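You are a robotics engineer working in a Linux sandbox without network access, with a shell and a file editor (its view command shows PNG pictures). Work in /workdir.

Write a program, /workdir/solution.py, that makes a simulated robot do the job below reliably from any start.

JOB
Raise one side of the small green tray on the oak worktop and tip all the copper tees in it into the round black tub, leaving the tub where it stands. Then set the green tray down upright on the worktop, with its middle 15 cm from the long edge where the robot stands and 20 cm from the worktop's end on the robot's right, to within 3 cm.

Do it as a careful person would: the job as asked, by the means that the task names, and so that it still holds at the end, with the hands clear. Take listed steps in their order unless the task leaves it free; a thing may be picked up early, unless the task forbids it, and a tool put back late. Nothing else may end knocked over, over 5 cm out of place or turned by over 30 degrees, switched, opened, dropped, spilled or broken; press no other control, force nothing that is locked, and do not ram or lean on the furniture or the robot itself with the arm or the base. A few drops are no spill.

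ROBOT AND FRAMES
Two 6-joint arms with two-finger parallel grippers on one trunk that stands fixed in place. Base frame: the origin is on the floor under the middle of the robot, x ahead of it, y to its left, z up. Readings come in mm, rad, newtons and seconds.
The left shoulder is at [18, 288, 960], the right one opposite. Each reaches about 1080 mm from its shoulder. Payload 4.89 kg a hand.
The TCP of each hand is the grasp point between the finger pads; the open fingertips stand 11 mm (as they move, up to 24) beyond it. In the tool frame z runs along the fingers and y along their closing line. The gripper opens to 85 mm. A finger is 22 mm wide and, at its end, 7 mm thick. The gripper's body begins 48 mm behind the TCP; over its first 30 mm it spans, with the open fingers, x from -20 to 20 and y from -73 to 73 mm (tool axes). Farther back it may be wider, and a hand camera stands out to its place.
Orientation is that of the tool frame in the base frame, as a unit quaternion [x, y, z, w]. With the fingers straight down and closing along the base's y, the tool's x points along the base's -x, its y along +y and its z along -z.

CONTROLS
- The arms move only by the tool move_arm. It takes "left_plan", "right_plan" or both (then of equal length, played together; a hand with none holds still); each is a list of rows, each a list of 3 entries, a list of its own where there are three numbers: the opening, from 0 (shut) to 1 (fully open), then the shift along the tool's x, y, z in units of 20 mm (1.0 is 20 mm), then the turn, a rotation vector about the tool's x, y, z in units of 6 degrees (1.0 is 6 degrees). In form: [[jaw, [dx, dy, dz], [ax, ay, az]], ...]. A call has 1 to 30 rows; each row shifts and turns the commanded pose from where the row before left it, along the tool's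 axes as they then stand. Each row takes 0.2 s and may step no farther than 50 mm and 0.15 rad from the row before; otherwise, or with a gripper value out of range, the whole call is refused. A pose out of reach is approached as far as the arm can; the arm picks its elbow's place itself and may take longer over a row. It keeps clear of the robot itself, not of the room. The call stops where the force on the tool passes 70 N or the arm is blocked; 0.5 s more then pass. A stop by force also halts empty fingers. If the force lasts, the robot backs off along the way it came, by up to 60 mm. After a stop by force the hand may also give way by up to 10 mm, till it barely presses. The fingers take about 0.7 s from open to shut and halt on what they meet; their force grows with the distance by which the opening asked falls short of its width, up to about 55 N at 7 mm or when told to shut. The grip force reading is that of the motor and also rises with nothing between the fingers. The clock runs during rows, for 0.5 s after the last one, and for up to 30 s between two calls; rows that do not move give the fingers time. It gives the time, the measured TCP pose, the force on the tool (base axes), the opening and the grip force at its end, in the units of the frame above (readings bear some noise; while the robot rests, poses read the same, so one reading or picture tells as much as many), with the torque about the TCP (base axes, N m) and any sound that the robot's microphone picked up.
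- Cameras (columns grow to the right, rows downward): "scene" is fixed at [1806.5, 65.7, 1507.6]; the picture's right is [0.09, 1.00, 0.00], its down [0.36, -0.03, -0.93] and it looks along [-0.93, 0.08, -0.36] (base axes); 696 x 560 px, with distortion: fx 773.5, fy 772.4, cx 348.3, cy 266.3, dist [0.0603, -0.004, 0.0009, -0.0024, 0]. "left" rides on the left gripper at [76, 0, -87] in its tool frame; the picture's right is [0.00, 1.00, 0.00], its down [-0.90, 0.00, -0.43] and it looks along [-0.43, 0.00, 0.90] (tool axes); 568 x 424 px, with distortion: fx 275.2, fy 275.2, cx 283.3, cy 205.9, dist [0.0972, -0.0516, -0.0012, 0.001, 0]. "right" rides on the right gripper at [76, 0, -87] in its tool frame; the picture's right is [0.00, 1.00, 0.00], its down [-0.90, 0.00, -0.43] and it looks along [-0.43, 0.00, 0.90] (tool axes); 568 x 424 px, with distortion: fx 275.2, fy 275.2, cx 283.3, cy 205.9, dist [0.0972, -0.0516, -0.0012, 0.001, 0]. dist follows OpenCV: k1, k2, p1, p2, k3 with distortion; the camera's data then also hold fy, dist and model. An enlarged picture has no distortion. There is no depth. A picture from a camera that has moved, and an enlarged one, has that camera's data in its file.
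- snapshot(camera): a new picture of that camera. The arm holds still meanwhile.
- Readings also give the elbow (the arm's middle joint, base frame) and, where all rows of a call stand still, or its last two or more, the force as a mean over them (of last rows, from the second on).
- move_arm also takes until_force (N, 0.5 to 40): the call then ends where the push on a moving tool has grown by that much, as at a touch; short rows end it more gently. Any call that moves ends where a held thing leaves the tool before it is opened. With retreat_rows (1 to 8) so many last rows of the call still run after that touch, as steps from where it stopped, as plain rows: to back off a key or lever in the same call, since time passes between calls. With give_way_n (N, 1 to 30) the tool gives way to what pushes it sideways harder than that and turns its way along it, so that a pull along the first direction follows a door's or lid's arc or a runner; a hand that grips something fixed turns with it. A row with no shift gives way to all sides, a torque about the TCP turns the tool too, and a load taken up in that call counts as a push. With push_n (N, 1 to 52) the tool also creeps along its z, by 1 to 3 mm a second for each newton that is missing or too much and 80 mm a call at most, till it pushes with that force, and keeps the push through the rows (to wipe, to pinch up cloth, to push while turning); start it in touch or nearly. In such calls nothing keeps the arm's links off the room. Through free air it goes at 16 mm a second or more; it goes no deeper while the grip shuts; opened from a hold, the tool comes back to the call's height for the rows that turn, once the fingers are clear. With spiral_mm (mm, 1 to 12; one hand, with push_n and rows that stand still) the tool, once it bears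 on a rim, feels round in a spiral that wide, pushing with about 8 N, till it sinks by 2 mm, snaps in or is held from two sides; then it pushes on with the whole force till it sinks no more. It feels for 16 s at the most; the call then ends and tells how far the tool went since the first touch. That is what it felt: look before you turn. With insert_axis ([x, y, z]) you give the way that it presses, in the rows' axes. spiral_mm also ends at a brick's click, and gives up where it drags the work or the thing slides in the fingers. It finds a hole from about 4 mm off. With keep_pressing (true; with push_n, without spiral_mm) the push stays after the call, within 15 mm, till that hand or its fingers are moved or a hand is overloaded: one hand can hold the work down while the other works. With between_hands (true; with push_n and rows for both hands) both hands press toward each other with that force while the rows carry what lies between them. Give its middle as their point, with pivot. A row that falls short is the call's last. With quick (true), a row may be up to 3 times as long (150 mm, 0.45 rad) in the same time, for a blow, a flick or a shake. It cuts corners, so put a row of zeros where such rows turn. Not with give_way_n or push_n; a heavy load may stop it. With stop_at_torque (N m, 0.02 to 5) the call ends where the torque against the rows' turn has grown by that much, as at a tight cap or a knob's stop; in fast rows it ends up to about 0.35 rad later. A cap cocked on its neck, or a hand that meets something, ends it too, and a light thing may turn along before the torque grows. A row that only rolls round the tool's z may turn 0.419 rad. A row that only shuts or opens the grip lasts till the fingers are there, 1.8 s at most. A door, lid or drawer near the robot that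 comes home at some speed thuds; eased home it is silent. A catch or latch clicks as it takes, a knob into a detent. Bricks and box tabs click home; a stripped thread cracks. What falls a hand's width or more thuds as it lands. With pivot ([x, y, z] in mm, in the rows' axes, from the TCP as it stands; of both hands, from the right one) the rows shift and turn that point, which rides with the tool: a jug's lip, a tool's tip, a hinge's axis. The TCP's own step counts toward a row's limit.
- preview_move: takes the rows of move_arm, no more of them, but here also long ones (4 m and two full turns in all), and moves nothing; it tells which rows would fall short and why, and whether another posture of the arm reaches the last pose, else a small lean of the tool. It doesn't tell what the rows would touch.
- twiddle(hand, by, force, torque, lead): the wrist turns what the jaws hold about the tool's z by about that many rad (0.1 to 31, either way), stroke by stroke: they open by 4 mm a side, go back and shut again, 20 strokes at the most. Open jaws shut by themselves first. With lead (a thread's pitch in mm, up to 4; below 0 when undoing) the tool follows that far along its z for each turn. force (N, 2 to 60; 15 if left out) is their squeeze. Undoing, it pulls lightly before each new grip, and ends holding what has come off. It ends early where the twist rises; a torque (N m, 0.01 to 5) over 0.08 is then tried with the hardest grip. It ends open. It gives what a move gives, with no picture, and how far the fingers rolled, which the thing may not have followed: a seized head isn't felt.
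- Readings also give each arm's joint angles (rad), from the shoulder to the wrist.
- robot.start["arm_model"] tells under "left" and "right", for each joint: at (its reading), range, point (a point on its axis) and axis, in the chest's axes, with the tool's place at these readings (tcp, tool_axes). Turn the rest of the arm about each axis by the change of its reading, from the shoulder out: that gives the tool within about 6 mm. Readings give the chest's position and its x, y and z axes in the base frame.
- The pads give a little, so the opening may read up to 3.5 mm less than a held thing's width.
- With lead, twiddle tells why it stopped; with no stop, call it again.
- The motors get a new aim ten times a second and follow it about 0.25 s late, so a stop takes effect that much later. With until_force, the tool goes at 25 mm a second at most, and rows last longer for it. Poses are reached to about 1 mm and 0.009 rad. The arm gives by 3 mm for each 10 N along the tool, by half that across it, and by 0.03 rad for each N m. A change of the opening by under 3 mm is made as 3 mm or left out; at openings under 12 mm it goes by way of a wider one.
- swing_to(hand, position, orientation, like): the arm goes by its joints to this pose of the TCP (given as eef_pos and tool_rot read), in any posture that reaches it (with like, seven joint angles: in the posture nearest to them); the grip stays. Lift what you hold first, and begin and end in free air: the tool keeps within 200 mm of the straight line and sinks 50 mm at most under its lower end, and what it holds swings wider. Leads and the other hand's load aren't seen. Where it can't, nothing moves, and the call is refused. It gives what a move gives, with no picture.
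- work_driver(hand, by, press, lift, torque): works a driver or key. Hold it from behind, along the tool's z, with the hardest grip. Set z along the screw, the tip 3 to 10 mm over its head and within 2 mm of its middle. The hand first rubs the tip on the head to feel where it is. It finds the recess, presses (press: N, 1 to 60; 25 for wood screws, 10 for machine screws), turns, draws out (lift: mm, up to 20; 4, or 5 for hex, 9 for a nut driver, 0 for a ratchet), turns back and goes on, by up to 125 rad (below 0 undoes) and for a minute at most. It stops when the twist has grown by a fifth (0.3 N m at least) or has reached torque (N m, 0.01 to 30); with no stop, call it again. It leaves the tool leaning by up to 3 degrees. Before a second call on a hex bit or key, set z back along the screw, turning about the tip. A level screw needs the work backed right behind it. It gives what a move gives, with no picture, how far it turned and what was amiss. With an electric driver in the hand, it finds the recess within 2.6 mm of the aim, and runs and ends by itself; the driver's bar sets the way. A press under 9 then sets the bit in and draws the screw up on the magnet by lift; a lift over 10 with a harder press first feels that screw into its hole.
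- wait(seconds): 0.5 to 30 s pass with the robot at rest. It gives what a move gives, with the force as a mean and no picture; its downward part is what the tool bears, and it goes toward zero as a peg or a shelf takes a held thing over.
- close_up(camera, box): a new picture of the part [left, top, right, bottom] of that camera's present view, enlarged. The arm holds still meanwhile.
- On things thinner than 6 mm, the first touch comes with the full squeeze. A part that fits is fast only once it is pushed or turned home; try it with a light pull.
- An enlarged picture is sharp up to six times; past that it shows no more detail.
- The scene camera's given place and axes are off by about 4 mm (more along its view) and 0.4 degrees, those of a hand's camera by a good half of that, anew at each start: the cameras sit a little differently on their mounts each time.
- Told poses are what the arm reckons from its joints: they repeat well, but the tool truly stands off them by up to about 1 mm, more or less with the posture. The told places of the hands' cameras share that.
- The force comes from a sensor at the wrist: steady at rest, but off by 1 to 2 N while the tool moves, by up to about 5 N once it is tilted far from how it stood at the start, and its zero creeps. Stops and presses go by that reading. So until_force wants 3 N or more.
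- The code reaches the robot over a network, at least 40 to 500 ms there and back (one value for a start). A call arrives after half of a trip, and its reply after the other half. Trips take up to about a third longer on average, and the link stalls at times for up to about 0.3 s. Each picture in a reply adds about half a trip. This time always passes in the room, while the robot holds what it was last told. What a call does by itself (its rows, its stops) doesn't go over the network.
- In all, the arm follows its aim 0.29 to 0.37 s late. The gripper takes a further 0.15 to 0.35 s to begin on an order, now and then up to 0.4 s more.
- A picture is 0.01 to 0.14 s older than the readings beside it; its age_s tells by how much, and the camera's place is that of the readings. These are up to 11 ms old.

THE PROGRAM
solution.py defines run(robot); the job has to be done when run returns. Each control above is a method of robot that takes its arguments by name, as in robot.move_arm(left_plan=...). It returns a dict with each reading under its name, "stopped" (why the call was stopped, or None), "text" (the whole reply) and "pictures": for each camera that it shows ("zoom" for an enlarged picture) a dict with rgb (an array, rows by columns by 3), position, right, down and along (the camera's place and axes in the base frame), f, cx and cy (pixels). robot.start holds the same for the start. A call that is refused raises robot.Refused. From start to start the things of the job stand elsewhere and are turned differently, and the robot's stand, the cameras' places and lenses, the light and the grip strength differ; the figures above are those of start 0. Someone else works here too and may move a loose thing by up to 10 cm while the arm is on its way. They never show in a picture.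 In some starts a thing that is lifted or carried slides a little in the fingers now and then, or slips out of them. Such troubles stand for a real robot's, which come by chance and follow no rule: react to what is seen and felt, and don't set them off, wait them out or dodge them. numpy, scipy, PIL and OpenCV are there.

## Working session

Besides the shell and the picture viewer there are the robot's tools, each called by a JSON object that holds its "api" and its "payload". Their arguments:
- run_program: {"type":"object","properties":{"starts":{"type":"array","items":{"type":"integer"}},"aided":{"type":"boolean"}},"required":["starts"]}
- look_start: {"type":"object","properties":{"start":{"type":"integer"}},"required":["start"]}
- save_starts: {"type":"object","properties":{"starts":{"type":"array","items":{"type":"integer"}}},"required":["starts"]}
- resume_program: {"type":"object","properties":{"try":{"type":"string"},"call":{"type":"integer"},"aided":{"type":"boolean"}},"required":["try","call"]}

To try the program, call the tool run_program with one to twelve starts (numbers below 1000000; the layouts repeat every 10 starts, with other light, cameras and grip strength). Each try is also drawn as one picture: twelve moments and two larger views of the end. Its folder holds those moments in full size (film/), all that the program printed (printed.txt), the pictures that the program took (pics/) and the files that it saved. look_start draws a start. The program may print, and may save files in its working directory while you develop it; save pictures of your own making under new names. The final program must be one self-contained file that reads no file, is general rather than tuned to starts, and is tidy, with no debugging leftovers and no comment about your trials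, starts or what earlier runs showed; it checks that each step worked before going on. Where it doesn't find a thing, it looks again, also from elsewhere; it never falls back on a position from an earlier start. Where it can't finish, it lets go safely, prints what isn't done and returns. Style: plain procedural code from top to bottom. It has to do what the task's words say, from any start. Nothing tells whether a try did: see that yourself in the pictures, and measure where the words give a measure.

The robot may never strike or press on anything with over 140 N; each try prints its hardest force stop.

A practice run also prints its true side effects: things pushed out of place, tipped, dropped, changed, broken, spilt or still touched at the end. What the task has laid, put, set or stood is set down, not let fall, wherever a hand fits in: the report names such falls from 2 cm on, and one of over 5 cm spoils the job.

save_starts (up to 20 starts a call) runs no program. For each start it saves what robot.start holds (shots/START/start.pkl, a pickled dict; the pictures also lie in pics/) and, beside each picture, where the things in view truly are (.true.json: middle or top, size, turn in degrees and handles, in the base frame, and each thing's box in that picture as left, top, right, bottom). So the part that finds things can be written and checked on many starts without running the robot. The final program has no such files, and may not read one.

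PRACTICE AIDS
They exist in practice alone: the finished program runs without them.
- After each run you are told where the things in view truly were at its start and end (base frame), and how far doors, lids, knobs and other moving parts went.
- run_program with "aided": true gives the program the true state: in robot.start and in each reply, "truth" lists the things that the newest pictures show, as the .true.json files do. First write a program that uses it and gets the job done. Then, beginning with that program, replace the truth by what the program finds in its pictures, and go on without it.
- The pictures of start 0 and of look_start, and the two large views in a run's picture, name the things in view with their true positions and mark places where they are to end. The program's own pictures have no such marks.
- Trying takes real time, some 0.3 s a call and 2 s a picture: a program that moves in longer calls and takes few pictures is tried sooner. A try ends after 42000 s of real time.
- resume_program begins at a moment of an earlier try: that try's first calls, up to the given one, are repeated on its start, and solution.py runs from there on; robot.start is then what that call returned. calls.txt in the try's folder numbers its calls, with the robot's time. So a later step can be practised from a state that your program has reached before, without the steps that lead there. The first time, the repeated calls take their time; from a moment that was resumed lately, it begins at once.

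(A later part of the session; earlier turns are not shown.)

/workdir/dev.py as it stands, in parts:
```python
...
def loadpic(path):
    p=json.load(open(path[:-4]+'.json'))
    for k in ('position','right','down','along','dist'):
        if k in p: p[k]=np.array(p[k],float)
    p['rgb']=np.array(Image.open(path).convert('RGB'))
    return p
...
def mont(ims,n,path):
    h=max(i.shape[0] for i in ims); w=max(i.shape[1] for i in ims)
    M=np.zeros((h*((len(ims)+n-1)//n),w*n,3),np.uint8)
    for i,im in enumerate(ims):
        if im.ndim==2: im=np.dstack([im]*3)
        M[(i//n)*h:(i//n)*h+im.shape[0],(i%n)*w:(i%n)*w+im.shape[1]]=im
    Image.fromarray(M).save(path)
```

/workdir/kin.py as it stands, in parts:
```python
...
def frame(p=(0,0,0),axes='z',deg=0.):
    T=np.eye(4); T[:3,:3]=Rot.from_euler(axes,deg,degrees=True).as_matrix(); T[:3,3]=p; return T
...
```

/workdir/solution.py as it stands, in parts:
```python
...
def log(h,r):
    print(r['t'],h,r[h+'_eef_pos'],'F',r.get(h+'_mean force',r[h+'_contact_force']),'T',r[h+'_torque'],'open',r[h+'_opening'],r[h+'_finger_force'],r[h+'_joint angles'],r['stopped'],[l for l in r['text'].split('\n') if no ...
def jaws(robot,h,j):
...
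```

```bash
cd /workdir; sed -e "s/\['chest.*//" -e 's/\.0,/,/g' -e 's/\.0]/]/g' -e "s/[(),']//g" runs/003_start2/printed.txt | head -52 | cut -c1-230
```

```text
3.4 right [592 -385.6 1170.2] F [-0.6 1 0.2] T [-0.16 -0.1 0.03] open 85.1 0.0 [-0.271 0.056 0 1.442 1.45 1.4 -1.843] None 
   err [-0.4  0.  -0.1] [ 0.1 -0.1  0.1]
7.1 left [683.6 225.9 990.9] F [1.2 2.1 -0.1] T [-0.26 0.12 -0.1] open 21.1 0.0 [-0.18 0.386 0 1.644 1.852 0.801 1.318] None 
   err [0.  0.2 0.1] [-0.1  0.  -0. ]
    left [tray [620 221 860] 90 0  tub [572 -16 878] -128 0  tee [579 185 852] 86 0  tee [617 188 852] 90 0  tee [581 239 852] 91 0  tee [620 242 852] 90 0]
8.9 left [683.9 225.9 921.2] F [1.2 1.6 0] T [-0.18 0.13 -0.13] open 21.1 0.0 [-0.18 0.471 0 1.723 2.016 0.801 1.319] None 
   err [ 0.2 -0.1 -0.1] [-0.1  0.1 -0.1]
    left [tray [620 221 860] 90 0  tub [572 -16 878] -128 0  tee [579 185 852] 86 0  tee [617 188 852] 90 0  tee [581 239 852] 91 0  tee [620 242 852] 90 0]
12.0 left [684.3 225.8 871.4] F [1.4 2.1 -0.2] T [-0.27 0.15 -0.15] open 21.1 0.0 [-0.18 0.546 0 1.759 2.129 0.801 1.319] None 
   err [ 0.4 -0.5 -0.1] [-0.   0.1  0. ]
13.7 left [684.3 225.8 871.4] F [1.5 2.03 0.08] T [-0.28 0.17 -0.11] open 2.4 31.9 [-0.18 0.546 0 1.759 2.129 0.801 1.321] None 
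14.8 left [684.3 225.8 871.4] F [1.68 1.97 0.14] T [-0.26 0.17 -0.16] open 2.4 31.9 [-0.18 0.546 0 1.759 2.129 0.801 1.321] None 
    left [tray [621 221 860] 90 0  tub [572 -16 878] -128 0  tee [580 185 852] 86 0  tee [618 188 852] 90 0  tee [581 239 852] 91 0  tee [620 242 852] 90 0]
16.4 left [683.8 226.3 885.5] F [0.9 1.8 -2.6] T [-0.21 -0.07 -0.11] open 2.4 31.5 [-0.18 0.522 0 1.758 2.11 0.801 1.318] None 
   err [-0.6  0.   0.1] [ 0.4 -0.1  0.4]
    left [tray [620 222 873] 90 1  tub [572 -16 878] -128 0  tee [579 186 865] 86 1  tee [618 189 865] 90 1  tee [581 240 865] 91 1  tee [620 242 865] 90 1]
18.8 left [684.1 225.9 965.9] F [0.7 1.6 -2.9] T [-0.26 -0.08 -0.1] open 2.4 31.6 [-0.18 0.415 0 1.674 1.911 0.801 1.323] None 
   err [-0.  -0.3  0.1] [-0.1  0.  -0.3]
    left [tray [620 221 955] 90 0  tub [572 -16 878] -128 0  tee [580 185 946] 86 0  tee [618 188 947] 90 0  tee [581 239 946] 92 0  tee [620 241 947] 90 0]
    right [tray [620 221 955] 90 0  tub [572 -16 878] -128 0  tee [580 185 947] 86 0  tee [618 188 947] 90 0  tee [581 239 947] 92 0  tee [620 241 947] 90 0]
21.7 left [636.3 99.2 958.3] F [1.3 2.1 -2.5] T [-0.24 -0.01 -0.17] open 2.4 31.6 [0.026 0.387 0 1.801 2.215 0.785 1.614] None 
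   err [ 0.1 -0.5 -0.4] [-0.1  0.  -0.3]
    left [tray [572 94 947] 90 0  tub [572 -16 878] -128 0  tee [531 58 939] 86 0  tee [569 62 939] 90 0  tee [533 112 939] 92 0  tee [571 115 939] 90 0]
27.7 left [639.8 -80 1004.2] F [0.6 0.3 -2.4] T [-0.2 0.08 0.01] open 2.4 31.2 [0.538 0.672 0 1.019 1.691 1.574 0.538] None 
   err [ 0.4 -0.2  0.2] [-0.2 -0.2  0. ]
    right [tray [645 -17 987] 0 45  tub [572 -16 878] -128 0  tee [612 27 943] 0 45  tee [612 -14 943] 0 45  tee [646 22 976] -21 45  tee [646 -16 977] 0 45]
31.1 left [570.5 -79.4 974.8] F [0.8 -0.6 -3.6] T [-0.1 -0.01 0.01] open 2.4 31.7 [0.749 0.497 0 1.752 2.878 2.07 0.583] None 
   err [ 0.5  0.4 -0.2] [0.  0.2 0. ]
    right [tray [587 -16 966] 30 89  tub [572 -16 878] -128 0  tee [594 25 911] -86 89  tee [594 -18 906] -90 89  tee [595 6 933] -90 89  tee [585 -60 908] -101 106]
33.2 left [557.4 -79.6 975.6] F [0.9 -0.6 -4] T [-0.12 -0.14 0.01] open 2.4 31.5 [0.798 0.545 0 1.82 3.152 2.194 0.532] None 
   err [-0.7  0.2  0.4] [ 0.2 -0.  -0.1]
    right [tray [575 -16 970] 176 99  tub [571 -16 878] -128 0  tee [592 25 917] -130 99  tee [593 -19 912] -99 99  tee [588 5 938] -88 99  tee [535 -27 860] -86 4]
35.4 left [543.6 -79.2 973.1] F [1.5 -0.3 -4] T [-0.07 -0.24 -0.02] open 2.4 31.4 [0.845 0.632 0 1.852 3.449 2.313 0.436] None 
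   err [-0.1  0.6 -0.2] [ 0.3 -0.3  0.2]
    right [tray [562 -16 971] 179 110  tub [569 -16 878] -128 0  tee [556 3 860] -178 90  tee [505 -22 860] 108 90  tee [554 39 853] 21 0  tee [547 -40 853] -124 0]
37.6 left [532.4 -80.7 973.9] F [2.3 -0.1 -4.9] T [-0.1 -0.39 -0.05] open 2.4 31.6 [0.883 0.738 0 1.827 3.733 2.414 0.307] None 
   err [ 0.3 -0.9 -0.2] [-0.2  0.1 -0. ]
    right [tray [551 -17 975] 180 119  tub [569 -16 878] -128 0  tee [556 3 860] -178 90  tee [505 -22 860] 108 90  tee [554 39 853] 21 0  tee [547 -40 853] -124 0]
39.8 left [524 -79.1 973.2] F [2.4 0.3 -5.8] T [-0.12 -0.58 -0.11] open 2.4 31.3 [0.902 0.864 0 1.763 4.058 2.47 0.11] None 
   err [-0.3  0.7  0.4] [-0.1  0.  -0.1]
    right [tray [542 -16 978] 180 129  tub [569 -16 878] -128 0  tee [556 3 860] -178 90  tee [505 -22 860] 108 90  tee [554 39 853] 21 0  tee [547 -40 853] -124 0]
    left [tray [542 -16 977] 180 129  tub [569 -16 878] -128 0  tee [556 3 860] -178 90  tee [505 -22 860] 108 90  tee [554 39 853] 21 0  tee [547 -40 853] -124 0]
47.3 left [635.7 81.9 986.3] F [0.1 1.1 -0.5] T [-0.11 -0.08 0.01] open 2.4 31.4 [0.18 0.361 0 1.623 2.065 1.164 1.768] None 
48.8 left [635.8 98.5 958] F [0.7 1.9 -1.4] T [-0.22 0.01 -0.1] open 2.4 31.4 [0.03 0.387 0 1.801 2.218 0.787 1.613] None 
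   err [0.4 0.  0.4] [-0.  -0.1  0. ]
    left [tray [572 89 942] 90 1  tub [569 -16 878] -128 0  tee [556 3 860] -178 90  tee [505 -22 860] 108 90  tee [554 39 853] 21 0  tee [547 -40 853] -124 0]
53.6 left [693.7 -245 884.1] F [1.1 1.3 1.5] T [-0.04 0.07 -0.08] open 2.4 31.8 [0.496 0.986 0 1.065 2.491 0.902 2.222] None 
   err [ 0.8  0.1 -0.8] [-0.  -0.3  0. ]
    left [tray [629 -254 861] 90 1  tub [569 -16 878] -128 0  tee [556 3 860] -178 90  tee [505 -22 860] 108 90  tee [554 39 853] 21 0  tee [547 -40 853] -124 0]
55.4 left [693.6 -244.9 882.4] F [1 2.4 1.5] T [-0.2 0.07 -0.1] open 2.4 31.6 [0.496 0.988 0 1.065 2.492 0.904 2.222] stopped in row 4 left hand: the force on the tool changed by as much as was asked; the commanded pose now lies o
56.9 left [693.5 -244.8 882.3] F [1.15 2.1 0.57] T [-0.19 0.13 -0.11] open 16.8 0.1 [0.494 0.988 0 1.072 2.506 0.897 2.224] None 
59.0 left [693.7 -244.9 991.6] F [1.1 2.2 -0.6] T [-0.29 0.11 -0.14] open 16.8 0.1 [0.494 0.874 0 0.99 2.311 0.899 2.224] None 
```

View /workdir/runs/003_start2/film.png

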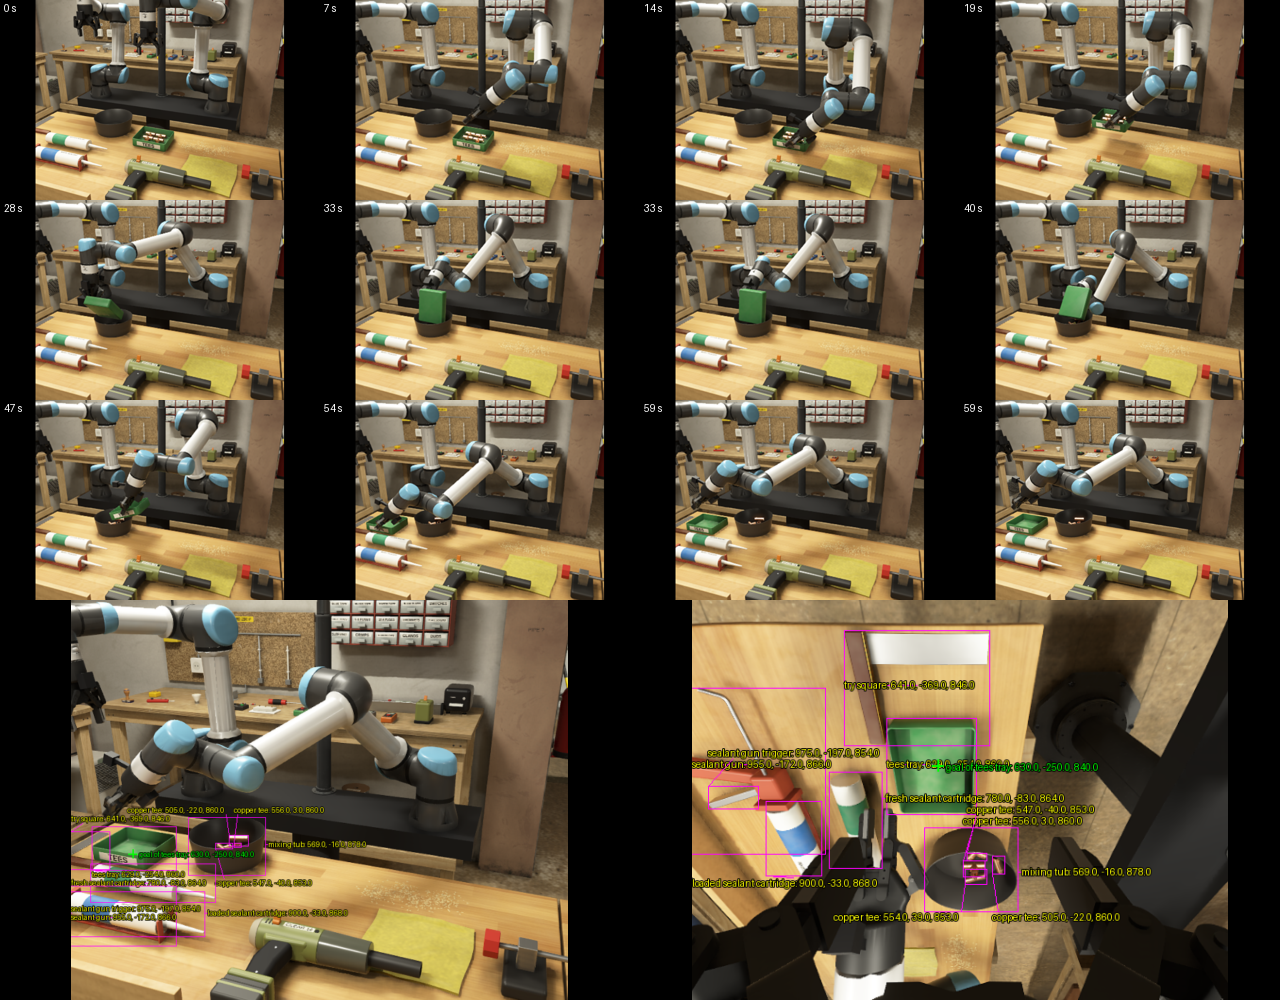

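```bash
cd /workdir; cp solution.py aided1.py; python3 - <<'E'
s=open('solution.py').read()
s=s.replace("S={}\n","S={}\ndef print(*a):\n    with open('log.txt','a') as f: f.write(' '.join(map(str,a))+'\\n')\n",1).replace("'t:','left joints'","'t:','chest','stopped','left joints'")
open('solution.py','w').write(s)
E
```

```text
(no output)
```

{"api": "run_program", "payload": {"starts": [3,5,6,7,9,12,15,16,17,19], "aided": true}}

```text
start 3: the program ran to its end; ended at 58 s after 38 calls; force stops 0; side effects: none; picture: runs/004_start3/film.png
truly, at the start (base frame, mm): tees tray middle [670.0, 150.0, 860.0], turned 90.0 degrees; mixing tub middle [648.0, -71.0, 878.0], turned -70.0 degrees; copper tee middle [629.0, 114.0, 852.0], turned 86.0 degrees; copper tee middle [667.0, 118.0, 852.0], turned 90.0 degrees; copper tee middle [631.0, 168.0, 852.0], turned 91.0 degrees; copper tee middle [670.0, 171.0, 852.0], turned 90.0 degrees; oak worktop top [830.0, 100.0, 840.0], turned 90.0 degrees
truly, at the end (base frame, mm): tees tray middle [679.0, -300.0, 860.0], turned 90.0 degrees; mixing tub middle [633.0, -68.0, 878.0], turned -70.0 degrees; copper tee middle [594.0, -38.0, 853.0], turned 13.0 degrees; copper tee middle [631.0, -76.0, 853.0], turned -75.0 degrees; copper tee middle [575.0, -70.0, 853.0], turned 22.0 degrees; copper tee middle [591.0, -111.0, 853.0], turned -45.0 degrees; oak worktop top [830.0, 100.0, 840.0], turned 90.0 degrees; fresh sealant cartridge middle [830.0, -154.0, 864.0], turned 90.0 degrees; try square middle [691.0, -440.0, 846.0], turned 90.0 degrees; sealant gun middle [1005.0, -243.0, 866.0], turned 90.0 degrees; loaded sealant cartridge middle [950.0, -104.0, 868.0], turned 90.0 degrees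; sealant gun trigger middle [1025.0, -268.0, 854.0], turned to -0.0 degrees (shut 0.0, open 22.0)
truly, parts that move: hand extractor switch turns from 0 (shut) to 40 (open) degrees: -0 at the start, -0 to -0 on the way, -0 at the end; sealant gun trigger turns from 0 (shut) to 22 (open) degrees: -0 at the start, -0 to -0 on the way, -0 at the end

start 5: the program ran to its end; ended at 60 s after 38 calls; force stops 0; side effects: none; picture: runs/004_start5/film.png
truly, at the start (base frame, mm): tees tray middle [670.0, 240.0, 860.0], turned 90.0 degrees; mixing tub middle [616.0, -14.0, 878.0], turned 76.0 degrees; copper tee middle [629.0, 204.0, 852.0], turned 86.0 degrees; copper tee middle [667.0, 207.0, 852.0], turned 90.0 degrees; copper tee middle [631.0, 258.0, 852.0], turned 91.0 degrees; copper tee middle [670.0, 261.0, 852.0], turned 90.0 degrees; oak worktop top [830.0, 100.0, 840.0], turned 90.0 degrees
truly, at the end (base frame, mm): tees tray middle [679.0, -310.0, 861.0], turned 90.0 degrees; mixing tub middle [614.0, -14.0, 878.0], turned 77.0 degrees; copper tee middle [606.0, -22.0, 861.0], turned 154.0 degrees; copper tee middle [566.0, 5.0, 853.0], turned -102.0 degrees; copper tee middle [562.0, -43.0, 853.0], turned -62.0 degrees; oak worktop top [830.0, 100.0, 840.0], turned 90.0 degrees; try square middle [691.0, -350.0, 846.0], turned 90.0 degrees; fresh sealant cartridge middle [830.0, -64.0, 864.0], turned 90.0 degrees; sealant gun middle [1005.0, -153.0, 866.0], turned 90.0 degrees; sealant gun trigger middle [1025.0, -178.0, 854.0], turned to -0.0 degrees (shut 0.0, open 22.0); loaded sealant cartridge middle [950.0, -14.0, 868.0], turned 90.0 degrees
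truly, parts that move: hand extractor switch turns from 0 (shut) to 40 (open) degrees: -0 at the start, -0 to -0 on the way, -0 at the end; seam puller knob turns from 0 (shut) to 360 (open) degrees: 0 at the start, 0 to 0 on the way, 0 at the end; sealant gun trigger turns from 0 (shut) to 22 (open) degrees: -0 at the start, -0 to -0 on the way, -0 at the end

start 6: the program ran to its end; ended at 53 s after 38 calls; force stops 0; side effects: none; picture: runs/004_start6/film.png
truly, at the start (base frame, mm): tees tray middle [656.0, 250.0, 860.0], turned 90.0 degrees; mixing tub middle [593.0, 12.0, 878.0], turned -82.0 degrees; copper tee middle [615.0, 214.0, 852.0], turned 86.0 degrees; copper tee middle [653.0, 217.0, 852.0], turned 90.0 degrees; copper tee middle [617.0, 268.0, 852.0], turned 91.0 degrees; copper tee middle [656.0, 271.0, 852.0], turned 90.0 degrees; oak worktop top [780.0, 150.0, 840.0], turned 90.0 degrees; try square middle [677.0, -340.0, 846.0], turned 90.0 degrees
truly, at the end (base frame, mm): tees tray middle [632.0, -256.0, 860.0], turned 90.0 degrees; mixing tub middle [572.0, 13.0, 878.0], turned -81.0 degrees; copper tee middle [544.0, 41.0, 853.0], turned 120.0 degrees; copper tee middle [574.0, -5.0, 861.0], turned -10.0 degrees; copper tee middle [518.0, -7.0, 853.0], turned 114.0 degrees; copper tee middle [555.0, -40.0, 853.0], turned -62.0 degrees; oak worktop top [780.0, 150.0, 840.0], turned 90.0 degrees; try square middle [677.0, -340.0, 846.0], turned 90.0 degrees; fresh sealant cartridge middle [816.0, -54.0, 864.0], turned 90.0 degrees; sealant gun middle [991.0, -143.0, 866.0], turned 90.0 degrees; loaded sealant cartridge middle [936.0, -4.0, 868.0], turned 90.0 degrees; sealant gun trigger middle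 [1011.0, -168.0, 854.0], turned to -0.0 degrees (shut 0.0, open 22.0)
truly, parts that move: hand extractor switch turns from 0 (shut) to 40 (open) degrees: -0 at the start, -0 to -0 on the way, -0 at the end; seam puller knob turns from 0 (shut) to 360 (open) degrees: 0 at the start, 0 to 0 on the way, 0 at the end; sealant gun trigger turns from 0 (shut) to 22 (open) degrees: -0 at the start, -0 to -0 on the way, -0 at the end

start 7: the program ran to its end; ended at 73 s after 38 calls; force stops 0; side effects: none; picture: runs/004_start7/film.png
truly, at the start (base frame, mm): tees tray middle [620.0, 198.0, 860.0], turned 90.0 degrees; mixing tub middle [598.0, -32.0, 878.0], turned -82.0 degrees; copper tee middle [579.0, 162.0, 852.0], turned 86.0 degrees; copper tee middle [617.0, 165.0, 852.0], turned 90.0 degrees; copper tee middle [581.0, 216.0, 852.0], turned 91.0 degrees; copper tee middle [620.0, 219.0, 852.0], turned 90.0 degrees; oak worktop top [780.0, 150.0, 840.0], turned 90.0 degrees
truly, at the end (base frame, mm): tees tray middle [631.0, -254.0, 860.0], turned 90.0 degrees; mixing tub middle [595.0, -31.0, 878.0], turned -82.0 degrees; copper tee middle [561.0, 15.0, 872.0], turned -153.0 degrees; copper tee middle [546.0, -32.0, 853.0], turned -171.0 degrees; copper tee middle [549.0, 7.0, 853.0], turned -172.0 degrees; copper tee middle [550.0, -72.0, 853.0], turned -19.0 degrees; oak worktop top [780.0, 150.0, 840.0], turned 90.0 degrees; fresh sealant cartridge middle [780.0, -106.0, 864.0], turned 90.0 degrees; try square middle [641.0, -392.0, 846.0], turned 90.0 degrees; sealant gun middle [955.0, -195.0, 866.0], turned 90.0 degrees; loaded sealant cartridge middle [900.0, -56.0, 868.0], turned 90.0 degrees; sealant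 gun trigger middle [975.0, -220.0, 854.0], turned to -0.0 degrees (shut 0.0, open 22.0)
truly, parts that move: hand extractor switch turns from 0 (shut) to 40 (open) degrees: -0 at the start, -0 to -0 on the way, -0 at the end; sealant gun trigger turns from 0 (shut) to 22 (open) degrees: -0 at the start, -0 to -0 on the way, -0 at the end

start 9: the program ran to its end; ended at 56 s after 38 calls; force stops 0; side effects: none; picture: runs/004_start9/film.png
truly, at the start (base frame, mm): tees tray middle [620.0, 216.0, 860.0], turned 90.0 degrees; mixing tub middle [589.0, -8.0, 878.0], turned 147.0 degrees; copper tee middle [579.0, 180.0, 852.0], turned 86.0 degrees; copper tee middle [617.0, 184.0, 852.0], turned 90.0 degrees; copper tee middle [581.0, 234.0, 852.0], turned 91.0 degrees; copper tee middle [620.0, 237.0, 852.0], turned 90.0 degrees; oak worktop top [780.0, 150.0, 840.0], turned 90.0 degrees
truly, at the end (base frame, mm): tees tray middle [631.0, -254.0, 860.0], turned 90.0 degrees; mixing tub middle [580.0, -4.0, 878.0], turned 149.0 degrees; copper tee middle [548.0, 36.0, 853.0], turned 71.0 degrees; copper tee middle [589.0, -53.0, 861.0], turned 97.0 degrees; copper tee middle [537.0, -10.0, 860.0], turned 31.0 degrees; copper tee middle [559.0, -56.0, 853.0], turned -79.0 degrees; oak worktop top [780.0, 150.0, 840.0], turned 90.0 degrees; fresh sealant cartridge middle [780.0, -88.0, 864.0], turned 90.0 degrees; try square middle [641.0, -374.0, 846.0], turned 90.0 degrees; sealant gun middle [955.0, -177.0, 866.0], turned 90.0 degrees; loaded sealant cartridge middle [900.0, -38.0, 868.0], turned 90.0 degrees; sealant gun trigger middle [975.0, -202.0, 854.0], turned to -0.0 degrees (shut 0.0, open 22.0)
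truly, parts that move: hand extractor switch turns from 0 (shut) to 40 (open) degrees: -0 at the start, -0 to -0 on the way, -0 at the end; sealant gun trigger turns from 0 (shut) to 22 (open) degrees: -0 at the start, -0 to -0 on the way, -0 at the end

start 12: the program ran to its end; ended at 52 s after 38 calls; force stops 0; side effects: none; picture: runs/004_start12/film.png
truly, at the start (base frame, mm): tees tray middle [620.0, 221.0, 860.0], turned 90.0 degrees; mixing tub middle [572.0, -16.0, 878.0], turned -128.0 degrees; copper tee middle [579.0, 185.0, 852.0], turned 86.0 degrees; copper tee middle [617.0, 188.0, 852.0], turned 90.0 degrees; copper tee middle [581.0, 239.0, 852.0], turned 91.0 degrees; copper tee middle [620.0, 242.0, 852.0], turned 90.0 degrees; oak worktop top [780.0, 150.0, 840.0], turned 90.0 degrees; hand extractor switch middle [864.0, 260.0, 914.0], turned to -0.0 degrees (shut 0.0, open 40.0)
truly, at the end (base frame, mm): tees tray middle [629.0, -254.0, 860.0], turned 90.0 degrees; mixing tub middle [568.0, -18.0, 878.0], turned -129.0 degrees; copper tee middle [553.0, -17.0, 861.0], turned 116.0 degrees; copper tee middle [520.0, 4.0, 853.0], turned -173.0 degrees; copper tee middle [520.0, -49.0, 853.0], turned -48.0 degrees; oak worktop top [780.0, 150.0, 840.0], turned 90.0 degrees; fresh sealant cartridge middle [780.0, -83.0, 864.0], turned 90.0 degrees; try square middle [641.0, -369.0, 846.0], turned 90.0 degrees; sealant gun middle [955.0, -172.0, 866.0], turned 90.0 degrees; loaded sealant cartridge middle [900.0, -33.0, 868.0], turned 90.0 degrees; sealant gun trigger middle [975.0, -197.0, 854.0], turned to -0.0 degrees (shut 0.0, open 22.0)
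truly, parts that move: hand extractor switch turns from 0 (shut) to 40 (open) degrees: -0 at the start, -0 to -0 on the way, -0 at the end; sealant gun trigger turns from 0 (shut) to 22 (open) degrees: -0 at the start, -0 to -0 on the way, -0 at the end

start 15: the program ran to its end; ended at 55 s after 38 calls; force stops 0; side effects: none; picture: runs/004_start15/film.png
truly, at the start (base frame, mm): tees tray middle [670.0, 240.0, 860.0], turned 90.0 degrees; mixing tub middle [616.0, -14.0, 878.0], turned 76.0 degrees; copper tee middle [629.0, 204.0, 852.0], turned 86.0 degrees; copper tee middle [667.0, 207.0, 852.0], turned 90.0 degrees; copper tee middle [631.0, 258.0, 852.0], turned 91.0 degrees; copper tee middle [670.0, 261.0, 852.0], turned 90.0 degrees; oak worktop top [830.0, 100.0, 840.0], turned 90.0 degrees
truly, at the end (base frame, mm): tees tray middle [682.0, -303.0, 860.0], turned 90.0 degrees; mixing tub middle [613.0, -13.0, 878.0], turned 76.0 degrees; copper tee middle [590.0, 0.0, 853.0], turned 81.0 degrees; copper tee middle [577.0, -56.0, 853.0], turned 21.0 degrees; copper tee middle [553.0, -1.0, 861.0], turned -109.0 degrees; copper tee middle [577.0, -40.0, 872.0], turned -59.0 degrees; oak worktop top [830.0, 100.0, 840.0], turned 90.0 degrees; try square middle [691.0, -350.0, 846.0], turned 90.0 degrees; fresh sealant cartridge middle [830.0, -64.0, 864.0], turned 90.0 degrees; sealant gun middle [1005.0, -153.0, 866.0], turned 90.0 degrees; sealant gun trigger middle [1025.0, -178.0, 854.0], turned to -0.0 degrees (shut 0.0, open 22.0); loaded sealant cartridge middle [950.0, -14.0, 868.0], turned 90.0 degrees
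truly, parts that move: hand extractor switch turns from 0 (shut) to 40 (open) degrees: -0 at the start, -0 to -0 on the way, -0 at the end; seam puller knob turns from 0 (shut) to 360 (open) degrees: 0 at the start, 0 to 0 on the way, 0 at the end; sealant gun trigger turns from 0 (shut) to 22 (open) degrees: -0 at the start, -0 to -0 on the way, -0 at the end

start 16: the program ran to its end; ended at 66 s after 38 calls; force stops 0; side effects: none; picture: runs/004_start16/film.png
truly, at the start (base frame, mm): tees tray middle [656.0, 250.0, 860.0], turned 90.0 degrees; mixing tub middle [593.0, 12.0, 878.0], turned -82.0 degrees; copper tee middle [615.0, 214.0, 852.0], turned 86.0 degrees; copper tee middle [653.0, 217.0, 852.0], turned 90.0 degrees; copper tee middle [617.0, 268.0, 852.0], turned 91.0 degrees; copper tee middle [656.0, 271.0, 852.0], turned 90.0 degrees; oak worktop top [780.0, 150.0, 840.0], turned 90.0 degrees
truly, at the end (base frame, mm): tees tray middle [629.0, -269.0, 860.0], turned 90.0 degrees; mixing tub middle [586.0, 8.0, 878.0], turned -82.0 degrees; copper tee middle [561.0, 57.0, 853.0], turned 102.0 degrees; copper tee middle [610.0, 36.0, 860.0], turned 27.0 degrees; copper tee middle [532.0, 6.0, 853.0], turned -63.0 degrees; copper tee middle [550.0, -36.0, 853.0], turned -155.0 degrees; oak worktop top [780.0, 150.0, 840.0], turned 90.0 degrees; try square middle [677.0, -340.0, 846.0], turned 90.0 degrees; fresh sealant cartridge middle [816.0, -54.0, 864.0], turned 90.0 degrees; sealant gun middle [991.0, -143.0, 866.0], turned 90.0 degrees; loaded sealant cartridge middle [936.0, -4.0, 868.0], turned 90.0 degrees; sealant gun trigger middle [1011.0, -168.0, 854.0], turned to -0.0 degrees (shut 0.0,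 open 22.0)
truly, parts that move: hand extractor switch turns from 0 (shut) to 40 (open) degrees: -0 at the start, -0 to -0 on the way, -0 at the end; seam puller knob turns from 0 (shut) to 360 (open) degrees: 0 at the start, 0 to 0 on the way, 0 at the end; sealant gun trigger turns from 0 (shut) to 22 (open) degrees: -0 at the start, -0 to -0 on the way, -0 at the end

start 17: the program ran to its end; ended at 71 s after 38 calls; force stops 0; side effects: none; picture: runs/004_start17/film.png
truly, at the start (base frame, mm): tees tray middle [620.0, 198.0, 860.0], turned 90.0 degrees; mixing tub middle [598.0, -32.0, 878.0], turned -82.0 degrees; copper tee middle [579.0, 162.0, 852.0], turned 86.0 degrees; copper tee middle [617.0, 165.0, 852.0], turned 90.0 degrees; copper tee middle [581.0, 216.0, 852.0], turned 91.0 degrees; copper tee middle [620.0, 219.0, 852.0], turned 90.0 degrees; oak worktop top [780.0, 150.0, 840.0], turned 90.0 degrees
truly, at the end (base frame, mm): tees tray middle [630.0, -258.0, 860.0], turned 90.0 degrees; mixing tub middle [579.0, -30.0, 878.0], turned -81.0 degrees; copper tee middle [572.0, 14.0, 868.0], turned -20.0 degrees; copper tee middle [575.0, -55.0, 853.0], turned 42.0 degrees; copper tee middle [525.0, -55.0, 853.0], turned -80.0 degrees; copper tee middle [578.0, -85.0, 868.0], turned -35.0 degrees; fresh sealant cartridge middle [780.0, -106.0, 864.0], turned 90.0 degrees; try square middle [641.0, -392.0, 846.0], turned 90.0 degrees; sealant gun middle [955.0, -195.0, 866.0], turned 90.0 degrees; loaded sealant cartridge middle [900.0, -56.0, 868.0], turned 90.0 degrees; sealant gun trigger middle [975.0, -220.0, 854.0], turned to -0.0 degrees (shut 0.0, open 22.0)
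truly, parts that move: hand extractor switch turns from 0 (shut) to 40 (open) degrees: -0 at the start, -0 to -0 on the way, -0 at the end; sealant gun trigger turns from 0 (shut) to 22 (open) degrees: -0 at the start, -0 to -0 on the way, -0 at the end

start 19: the program ran to its end; ended at 55 s after 38 calls; force stops 0; side effects: none; picture: runs/004_start19/film.png
truly, at the start (base frame, mm): tees tray middle [620.0, 216.0, 860.0], turned 90.0 degrees; mixing tub middle [589.0, -8.0, 878.0], turned 147.0 degrees; copper tee middle [579.0, 180.0, 852.0], turned 86.0 degrees; copper tee middle [617.0, 183.0, 852.0], turned 90.0 degrees; copper tee middle [581.0, 234.0, 852.0], turned 91.0 degrees; copper tee middle [620.0, 237.0, 852.0], turned 90.0 degrees; oak worktop top [780.0, 150.0, 840.0], turned 90.0 degrees
truly, at the end (base frame, mm): tees tray middle [630.0, -250.0, 860.0], turned 90.0 degrees; mixing tub middle [583.0, -7.0, 878.0], turned 147.0 degrees; copper tee middle [547.0, 33.0, 872.0], turned -153.0 degrees; copper tee middle [568.0, -16.0, 861.0], turned -36.0 degrees; copper tee middle [537.0, 29.0, 853.0], turned 4.0 degrees; copper tee middle [561.0, -49.0, 853.0], turned -73.0 degrees; oak worktop top [780.0, 150.0, 840.0], turned 90.0 degrees; fresh sealant cartridge middle [780.0, -88.0, 864.0], turned 90.0 degrees; try square middle [641.0, -374.0, 846.0], turned 90.0 degrees; sealant gun middle [955.0, -177.0, 866.0], turned 90.0 degrees; loaded sealant cartridge middle [900.0, -38.0, 868.0], turned 90.0 degrees; sealant gun trigger middle [975.0, -202.0, 854.0], turned to -0.0 degrees (shut 0.0, open 22.0)
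truly, parts that move: hand extractor switch turns from 0 (shut) to 40 (open) degrees: -0 at the start, -0 to -0 on the way, -0 at the end; sealant gun trigger turns from 0 (shut) to 22 (open) degrees: -0 at the start, -0 to -0 on the way, -0 at the end
```

```bash
cd /workdir; cat > an1.py <<'E'
import re,sys,glob,json,numpy as np
from kin import *
for s in sys.argv[1:]:
    d=f'runs/004_start{s}'
    pics=[p for p in sorted(glob.glob(d+'/pics/*.json')) if '000_' not in p and 'true' not in p]
    o=[];o2=[];o3=[];i=0
    for l in open(d+'/log.txt'):
        m=re.match(r'([\d.]+) left (\[.*?\]) F (\[.*?\]).*open ([\d.]+) ([\d.]+) \[.*?\] (.*)',l)
        if m:
            p=np.array(eval(m[2])); g=m[5]
            if m[6]!='None []': o3.append(m[1]+' '+m[6][:70]+m[6][m[6].rfind('['):])
        m=re.match(r'    (left|right) (.*)',l)
        if m:
            T={t[0]:t for t in eval(m[2])}; i+=1
            if i<3 or 'tray' not in T: continue
            tilt={8:45,9:90,10:100,11:110,12:120,13:130,14:130}.get(i,0)
            R=(frame(deg=-180 if tilt else -90)@frame(axes='y',deg=tilt))[:3,:3]
            e=R.T@(np.array(T['tray'][1])-p)-[5,-63.8,-11]
            o.append('%d:%d,%d,%d'%(tilt,round(e[0]),round(e[2]),T['tray'][3]-tilt)); o2.append('%d'%T[' tub'][1][0] if ' tub' in T else '-')
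    print(s,'grip',g,' '.join(o)); print('    tub',' '.join(o2),o3)
E
python3 an1.py 3 5 6 7 9 12 15 16 17 19
python3 -c "
from dev import *
import glob
f=sorted(glob.glob('runs/004_start17/pics/*.png'))[3:];print([x[-12:] for x in f])
mont([loadpic(f[i])['rgb'] for i in (0,1,4,6,7,8,9,13,15)],3,'pics/a.png')
"
```

```text
3 grip 0.0 0:-1,0,0 0:-1,0,1 0:0,0,1 0:0,0,1 0:-1,0,1 45:-1,0,0 90:-2,-1,0 100:-2,0,0 110:-3,-1,0 120:-2,0,0 130:-2,-1,0 130:-2,-1,0 0:0,0,0 0:-1,1,0 0:0,-120,0
    tub 648 648 648 648 648 648 648 648 633 633 633 633 633 633 633 ['54.3 stopped in row 10 (left hand): the force on the tool changed by as muc[]']
5 grip 0.0 0:0,0,0 0:0,0,1 0:0,0,1 0:0,0,1 0:0,-6,2 45:0,-5,-2 90:5,-4,-4 100:4,-5,-4 110:5,-5,-4 120:4,-5,-4 130:5,-5,-4 130:5,-5,-4 0:11,-7,7 0:9,-7,4 0:10,-120,1
    tub 616 616 616 616 616 616 616 616 615 614 614 614 614 614 614 ['56.1 stopped in row 3 (left hand): the force on the tool changed by as much[]']
6 grip 0.0 0:0,1,0 0:0,1,0 0:0,1,0 0:0,1,0 0:0,1,0 45:0,0,0 90:4,-2,-1 100:6,-1,-1 110:4,-1,-1 120:5,-2,-1 130:5,-1,-1 130:5,-1,-1 0:6,-2,2 0:6,-8,3 0:6,-120,0
    tub 593 593 593 593 593 593 593 593 572 572 572 572 572 572 572 ["31.6 None ['heard: thud']['heard: thud']", '49.7 stopped in row 4 (left hand): the force on the tool changed by as much[]']
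7 grip 0.1 0:0,0,0 0:-1,-1,1 0:0,-1,0 0:0,-1,0 0:0,0,0 45:-2,0,0 90:3,-4,-2 100:3,-4,-1 110:3,-4,-1 120:2,-4,-2 130:3,-4,-2 130:3,-4,-2 0:4,-4,2 0:5,-10,1 0:5,-120,0
    tub 598 598 598 598 598 598 598 596 596 595 595 595 595 595 595 ['67.0 stopped in row 4 (left hand): the force on the tool changed by as much[]']
9 grip 0.2 0:0,0,0 0:0,-1,1 0:1,-3,0 0:1,-3,0 0:0,-3,0 45:0,-3,0 90:1,-3,0 100:0,-3,0 110:1,-3,0 120:2,-2,-1 130:3,-2,-1 130:3,-2,-1 0:4,-9,5 0:3,-12,0 0:4,-120,0
    tub 589 589 589 589 589 589 589 589 580 580 580 580 580 580 580 ["33.2 None ['heard: thud']['heard: thud']", '52.4 stopped in row 4 (left hand): the force on the tool changed by as much[]']
12 grip 0.2 0:0,0,0 0:0,-1,1 0:0,-6,2 0:0,-6,2 0:0,-6,2 45:3,-8,-2 90:3,-9,-3 100:3,-9,-2 110:2,-9,-2 120:3,-8,-2 130:3,-9,-2 130:3,-9,-2 0:4,-12,5 0:4,-10,1 0:4,-121,0
    tub 572 572 572 572 572 572 572 572 568 568 568 568 568 568 568 ['48.3 stopped in row 4 (left hand): the force on the tool changed by as much[]']
15 grip 0.1 0:0,0,0 0:-1,-2,0 0:0,0,0 0:0,0,0 0:0,-1,0 45:0,0,0 90:2,-1,0 100:2,-1,-1 110:2,-1,-1 120:3,-1,-1 130:2,-1,0 130:2,-1,0 0:6,-9,4 0:3,-17,0 0:3,-120,0
    tub 616 616 616 616 616 616 616 616 613 613 613 613 613 613 613 ['51.7 stopped in row 3 (left hand): the force on the tool changed by as much[]']
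16 grip 0.1 0:0,0,0 0:0,-1,0 0:1,0,0 0:1,0,0 0:0,-1,0 45:4,-6,0 90:5,-6,-1 100:5,-6,0 110:5,-5,-1 120:5,-6,-1 130:4,-6,-1 130:4,-6,-1 0:19,-3,6 0:19,-14,0 0:20,-120,0
    tub 593 593 593 593 593 593 593 593 593 586 586 586 586 586 586 ['61.8 stopped in row 3 (left hand): the force on the tool changed by as much[]']
17 grip 0.0 0:0,0,0 0:0,-1,0 0:0,0,1 0:0,0,1 0:0,-1,0 45:1,0,-1 90:1,0,0 100:1,0,0 110:1,0,0 120:1,1,-1 130:1,1,0 130:1,1,0 0:6,-2,1 0:8,-2,2 0:8,-120,0
    tub 598 598 598 598 598 598 598 598 579 579 579 579 579 579 579 ["42.1 None ['heard: thud']['heard: thud']", '66.2 stopped in row 7 (left hand): the force on the tool changed by as much[]']
19 grip 0.1 0:0,1,0 0:0,1,0 0:0,1,0 0:0,1,0 0:1,0,0 45:1,1,0 90:1,1,0 100:2,1,0 110:2,1,0 120:1,1,0 130:0,1,0 130:0,1,0 0:0,0,0 0:1,0,0 0:-1,-120,0
    tub 589 589 589 589 589 589 589 589 583 583 583 583 583 583 583 ["31.9 None ['heard: thud']['heard: thud']", '51.4 stopped in row 9 (left hand): the force on the tool changed by as much[]']
['004_left.png', '006_left.png', '011_left.png', '014_left.png', '016_left.png', '17_right.png', '020_left.png', '23_right.png', '25_right.png', '28_right.png', '30_right.png', '33_right.png', '35_right.png', '036_left.png', '040_left.png', '043_left.png', '048_left.png']
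```

View /workdir/pics/a.png

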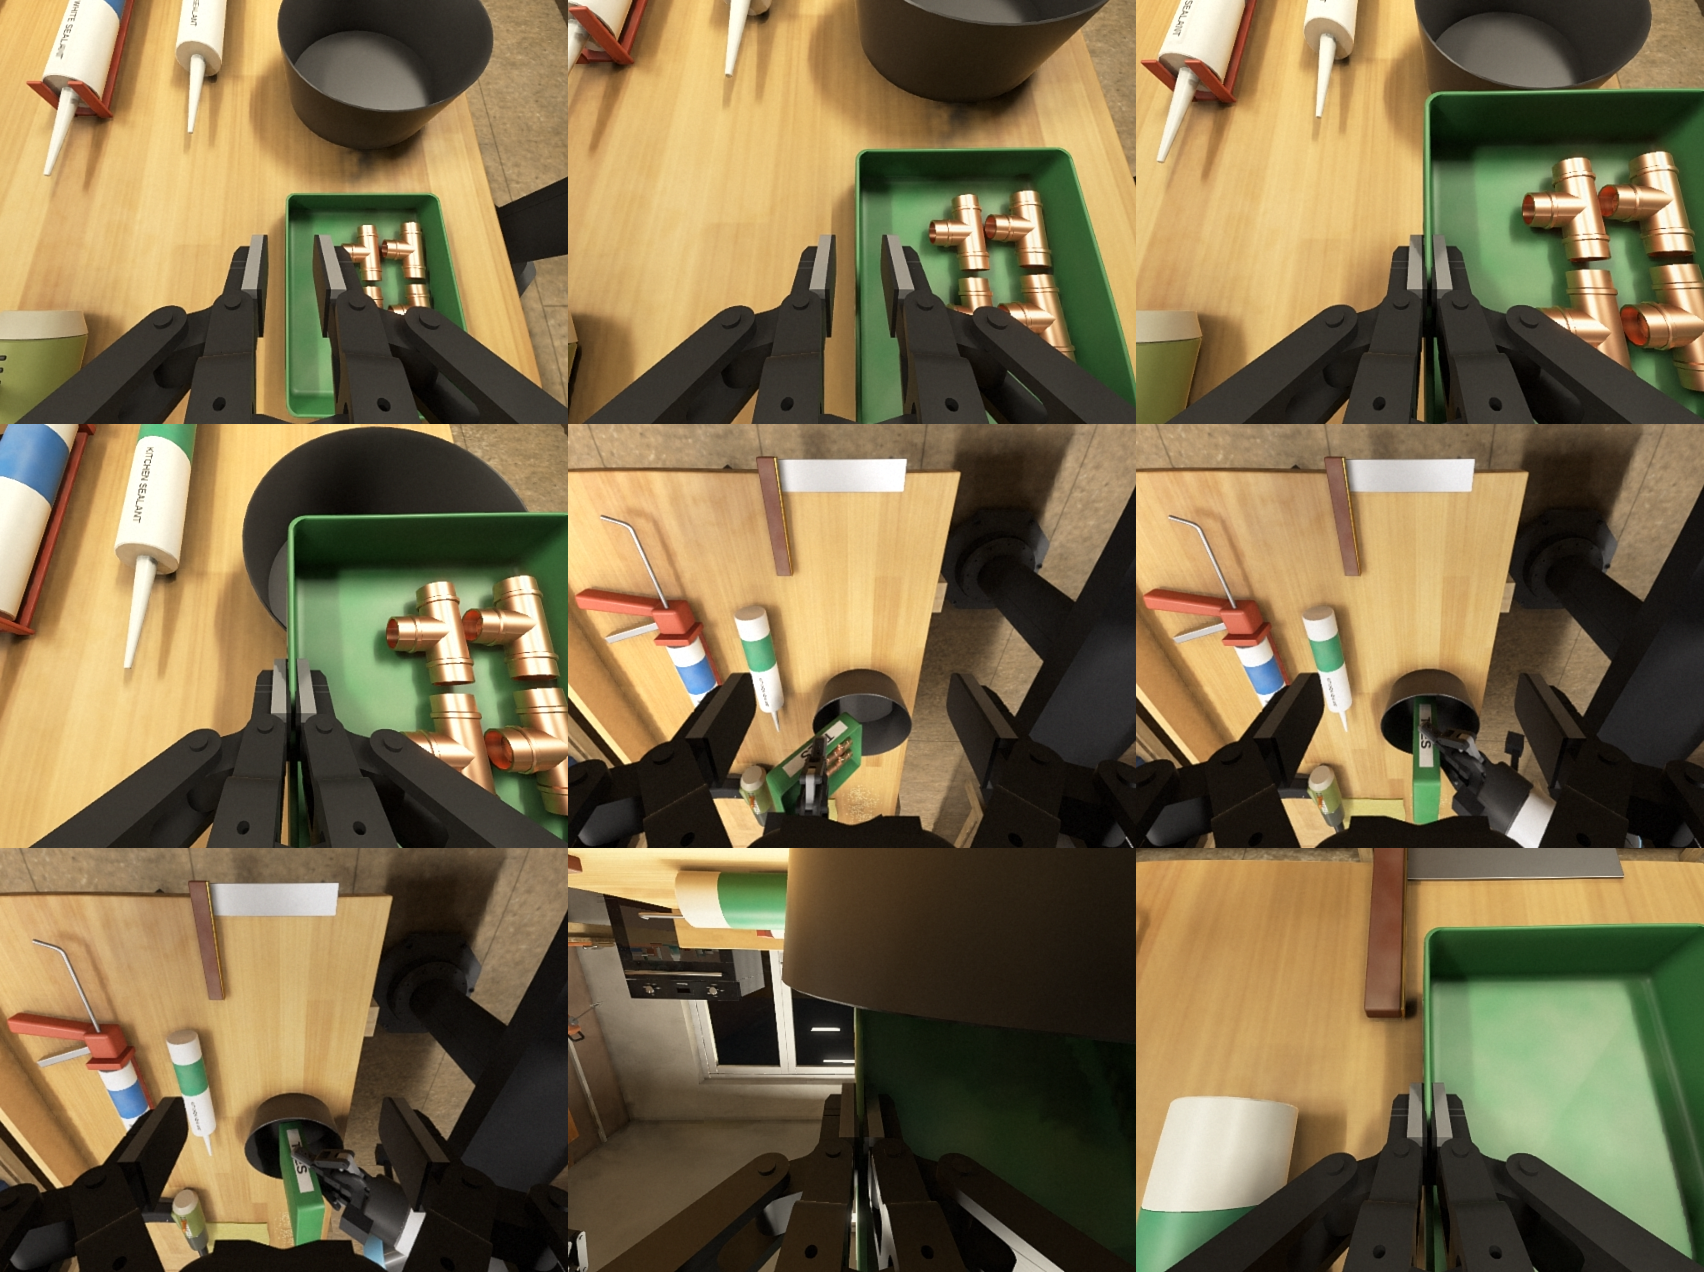

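{"api": "save_starts", "payload": {"starts": [20,21,22,23,24,25,26,27,28,29,30,31,32,33,34,35,36,37,38,39]}}

```text
shots/20: start.pkl, pics/000_scene.true.json, pics/000_right.true.json, pics/000_left.true.json
shots/21: start.pkl, pics/000_scene.true.json, pics/000_right.true.json, pics/000_left.true.json
shots/22: start.pkl, pics/000_scene.true.json, pics/000_right.true.json, pics/000_left.true.json
shots/23: start.pkl, pics/000_scene.true.json, pics/000_right.true.json, pics/000_left.true.json
shots/24: start.pkl, pics/000_scene.true.json, pics/000_right.true.json, pics/000_left.true.json
shots/25: start.pkl, pics/000_scene.true.json, pics/000_right.true.json, pics/000_left.true.json
shots/26: start.pkl, pics/000_scene.true.json, pics/000_right.true.json, pics/000_left.true.json
shots/27: start.pkl, pics/000_scene.true.json, pics/000_right.true.json, pics/000_left.true.json
shots/28: start.pkl, pics/000_scene.true.json, pics/000_right.true.json, pics/000_left.true.json
shots/29: start.pkl, pics/000_scene.true.json, pics/000_right.true.json, pics/000_left.true.json
shots/30: start.pkl, pics/000_scene.true.json, pics/000_right.true.json, pics/000_left.true.json
shots/31: start.pkl, pics/000_scene.true.json, pics/000_right.true.json, pics/000_left.true.json
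shots/32: start.pkl, pics/000_scene.true.json, pics/000_right.true.json, pics/000_left.true.json
shots/33: start.pkl, pics/000_scene.true.json, pics/000_right.true.json, pics/000_left.true.json
shots/34: start.pkl, pics/000_scene.true.json, pics/000_right.true.json, pics/000_left.true.json
shots/35: start.pkl, pics/000_scene.true.json, pics/000_right.true.json, pics/000_left.true.json
shots/36: start.pkl, pics/000_scene.true.json, pics/000_right.true.json, pics/000_left.true.json
shots/37: start.pkl, pics/000_scene.true.json, pics/000_right.true.json, pics/000_left.true.json
shots/38: start.pkl, pics/000_scene.true.json, pics/000_right.true.json, pics/000_left.true.json
shots/39: start.pkl, pics/000_scene.true.json, pics/000_right.true.json, pics/000_left.true.json
```

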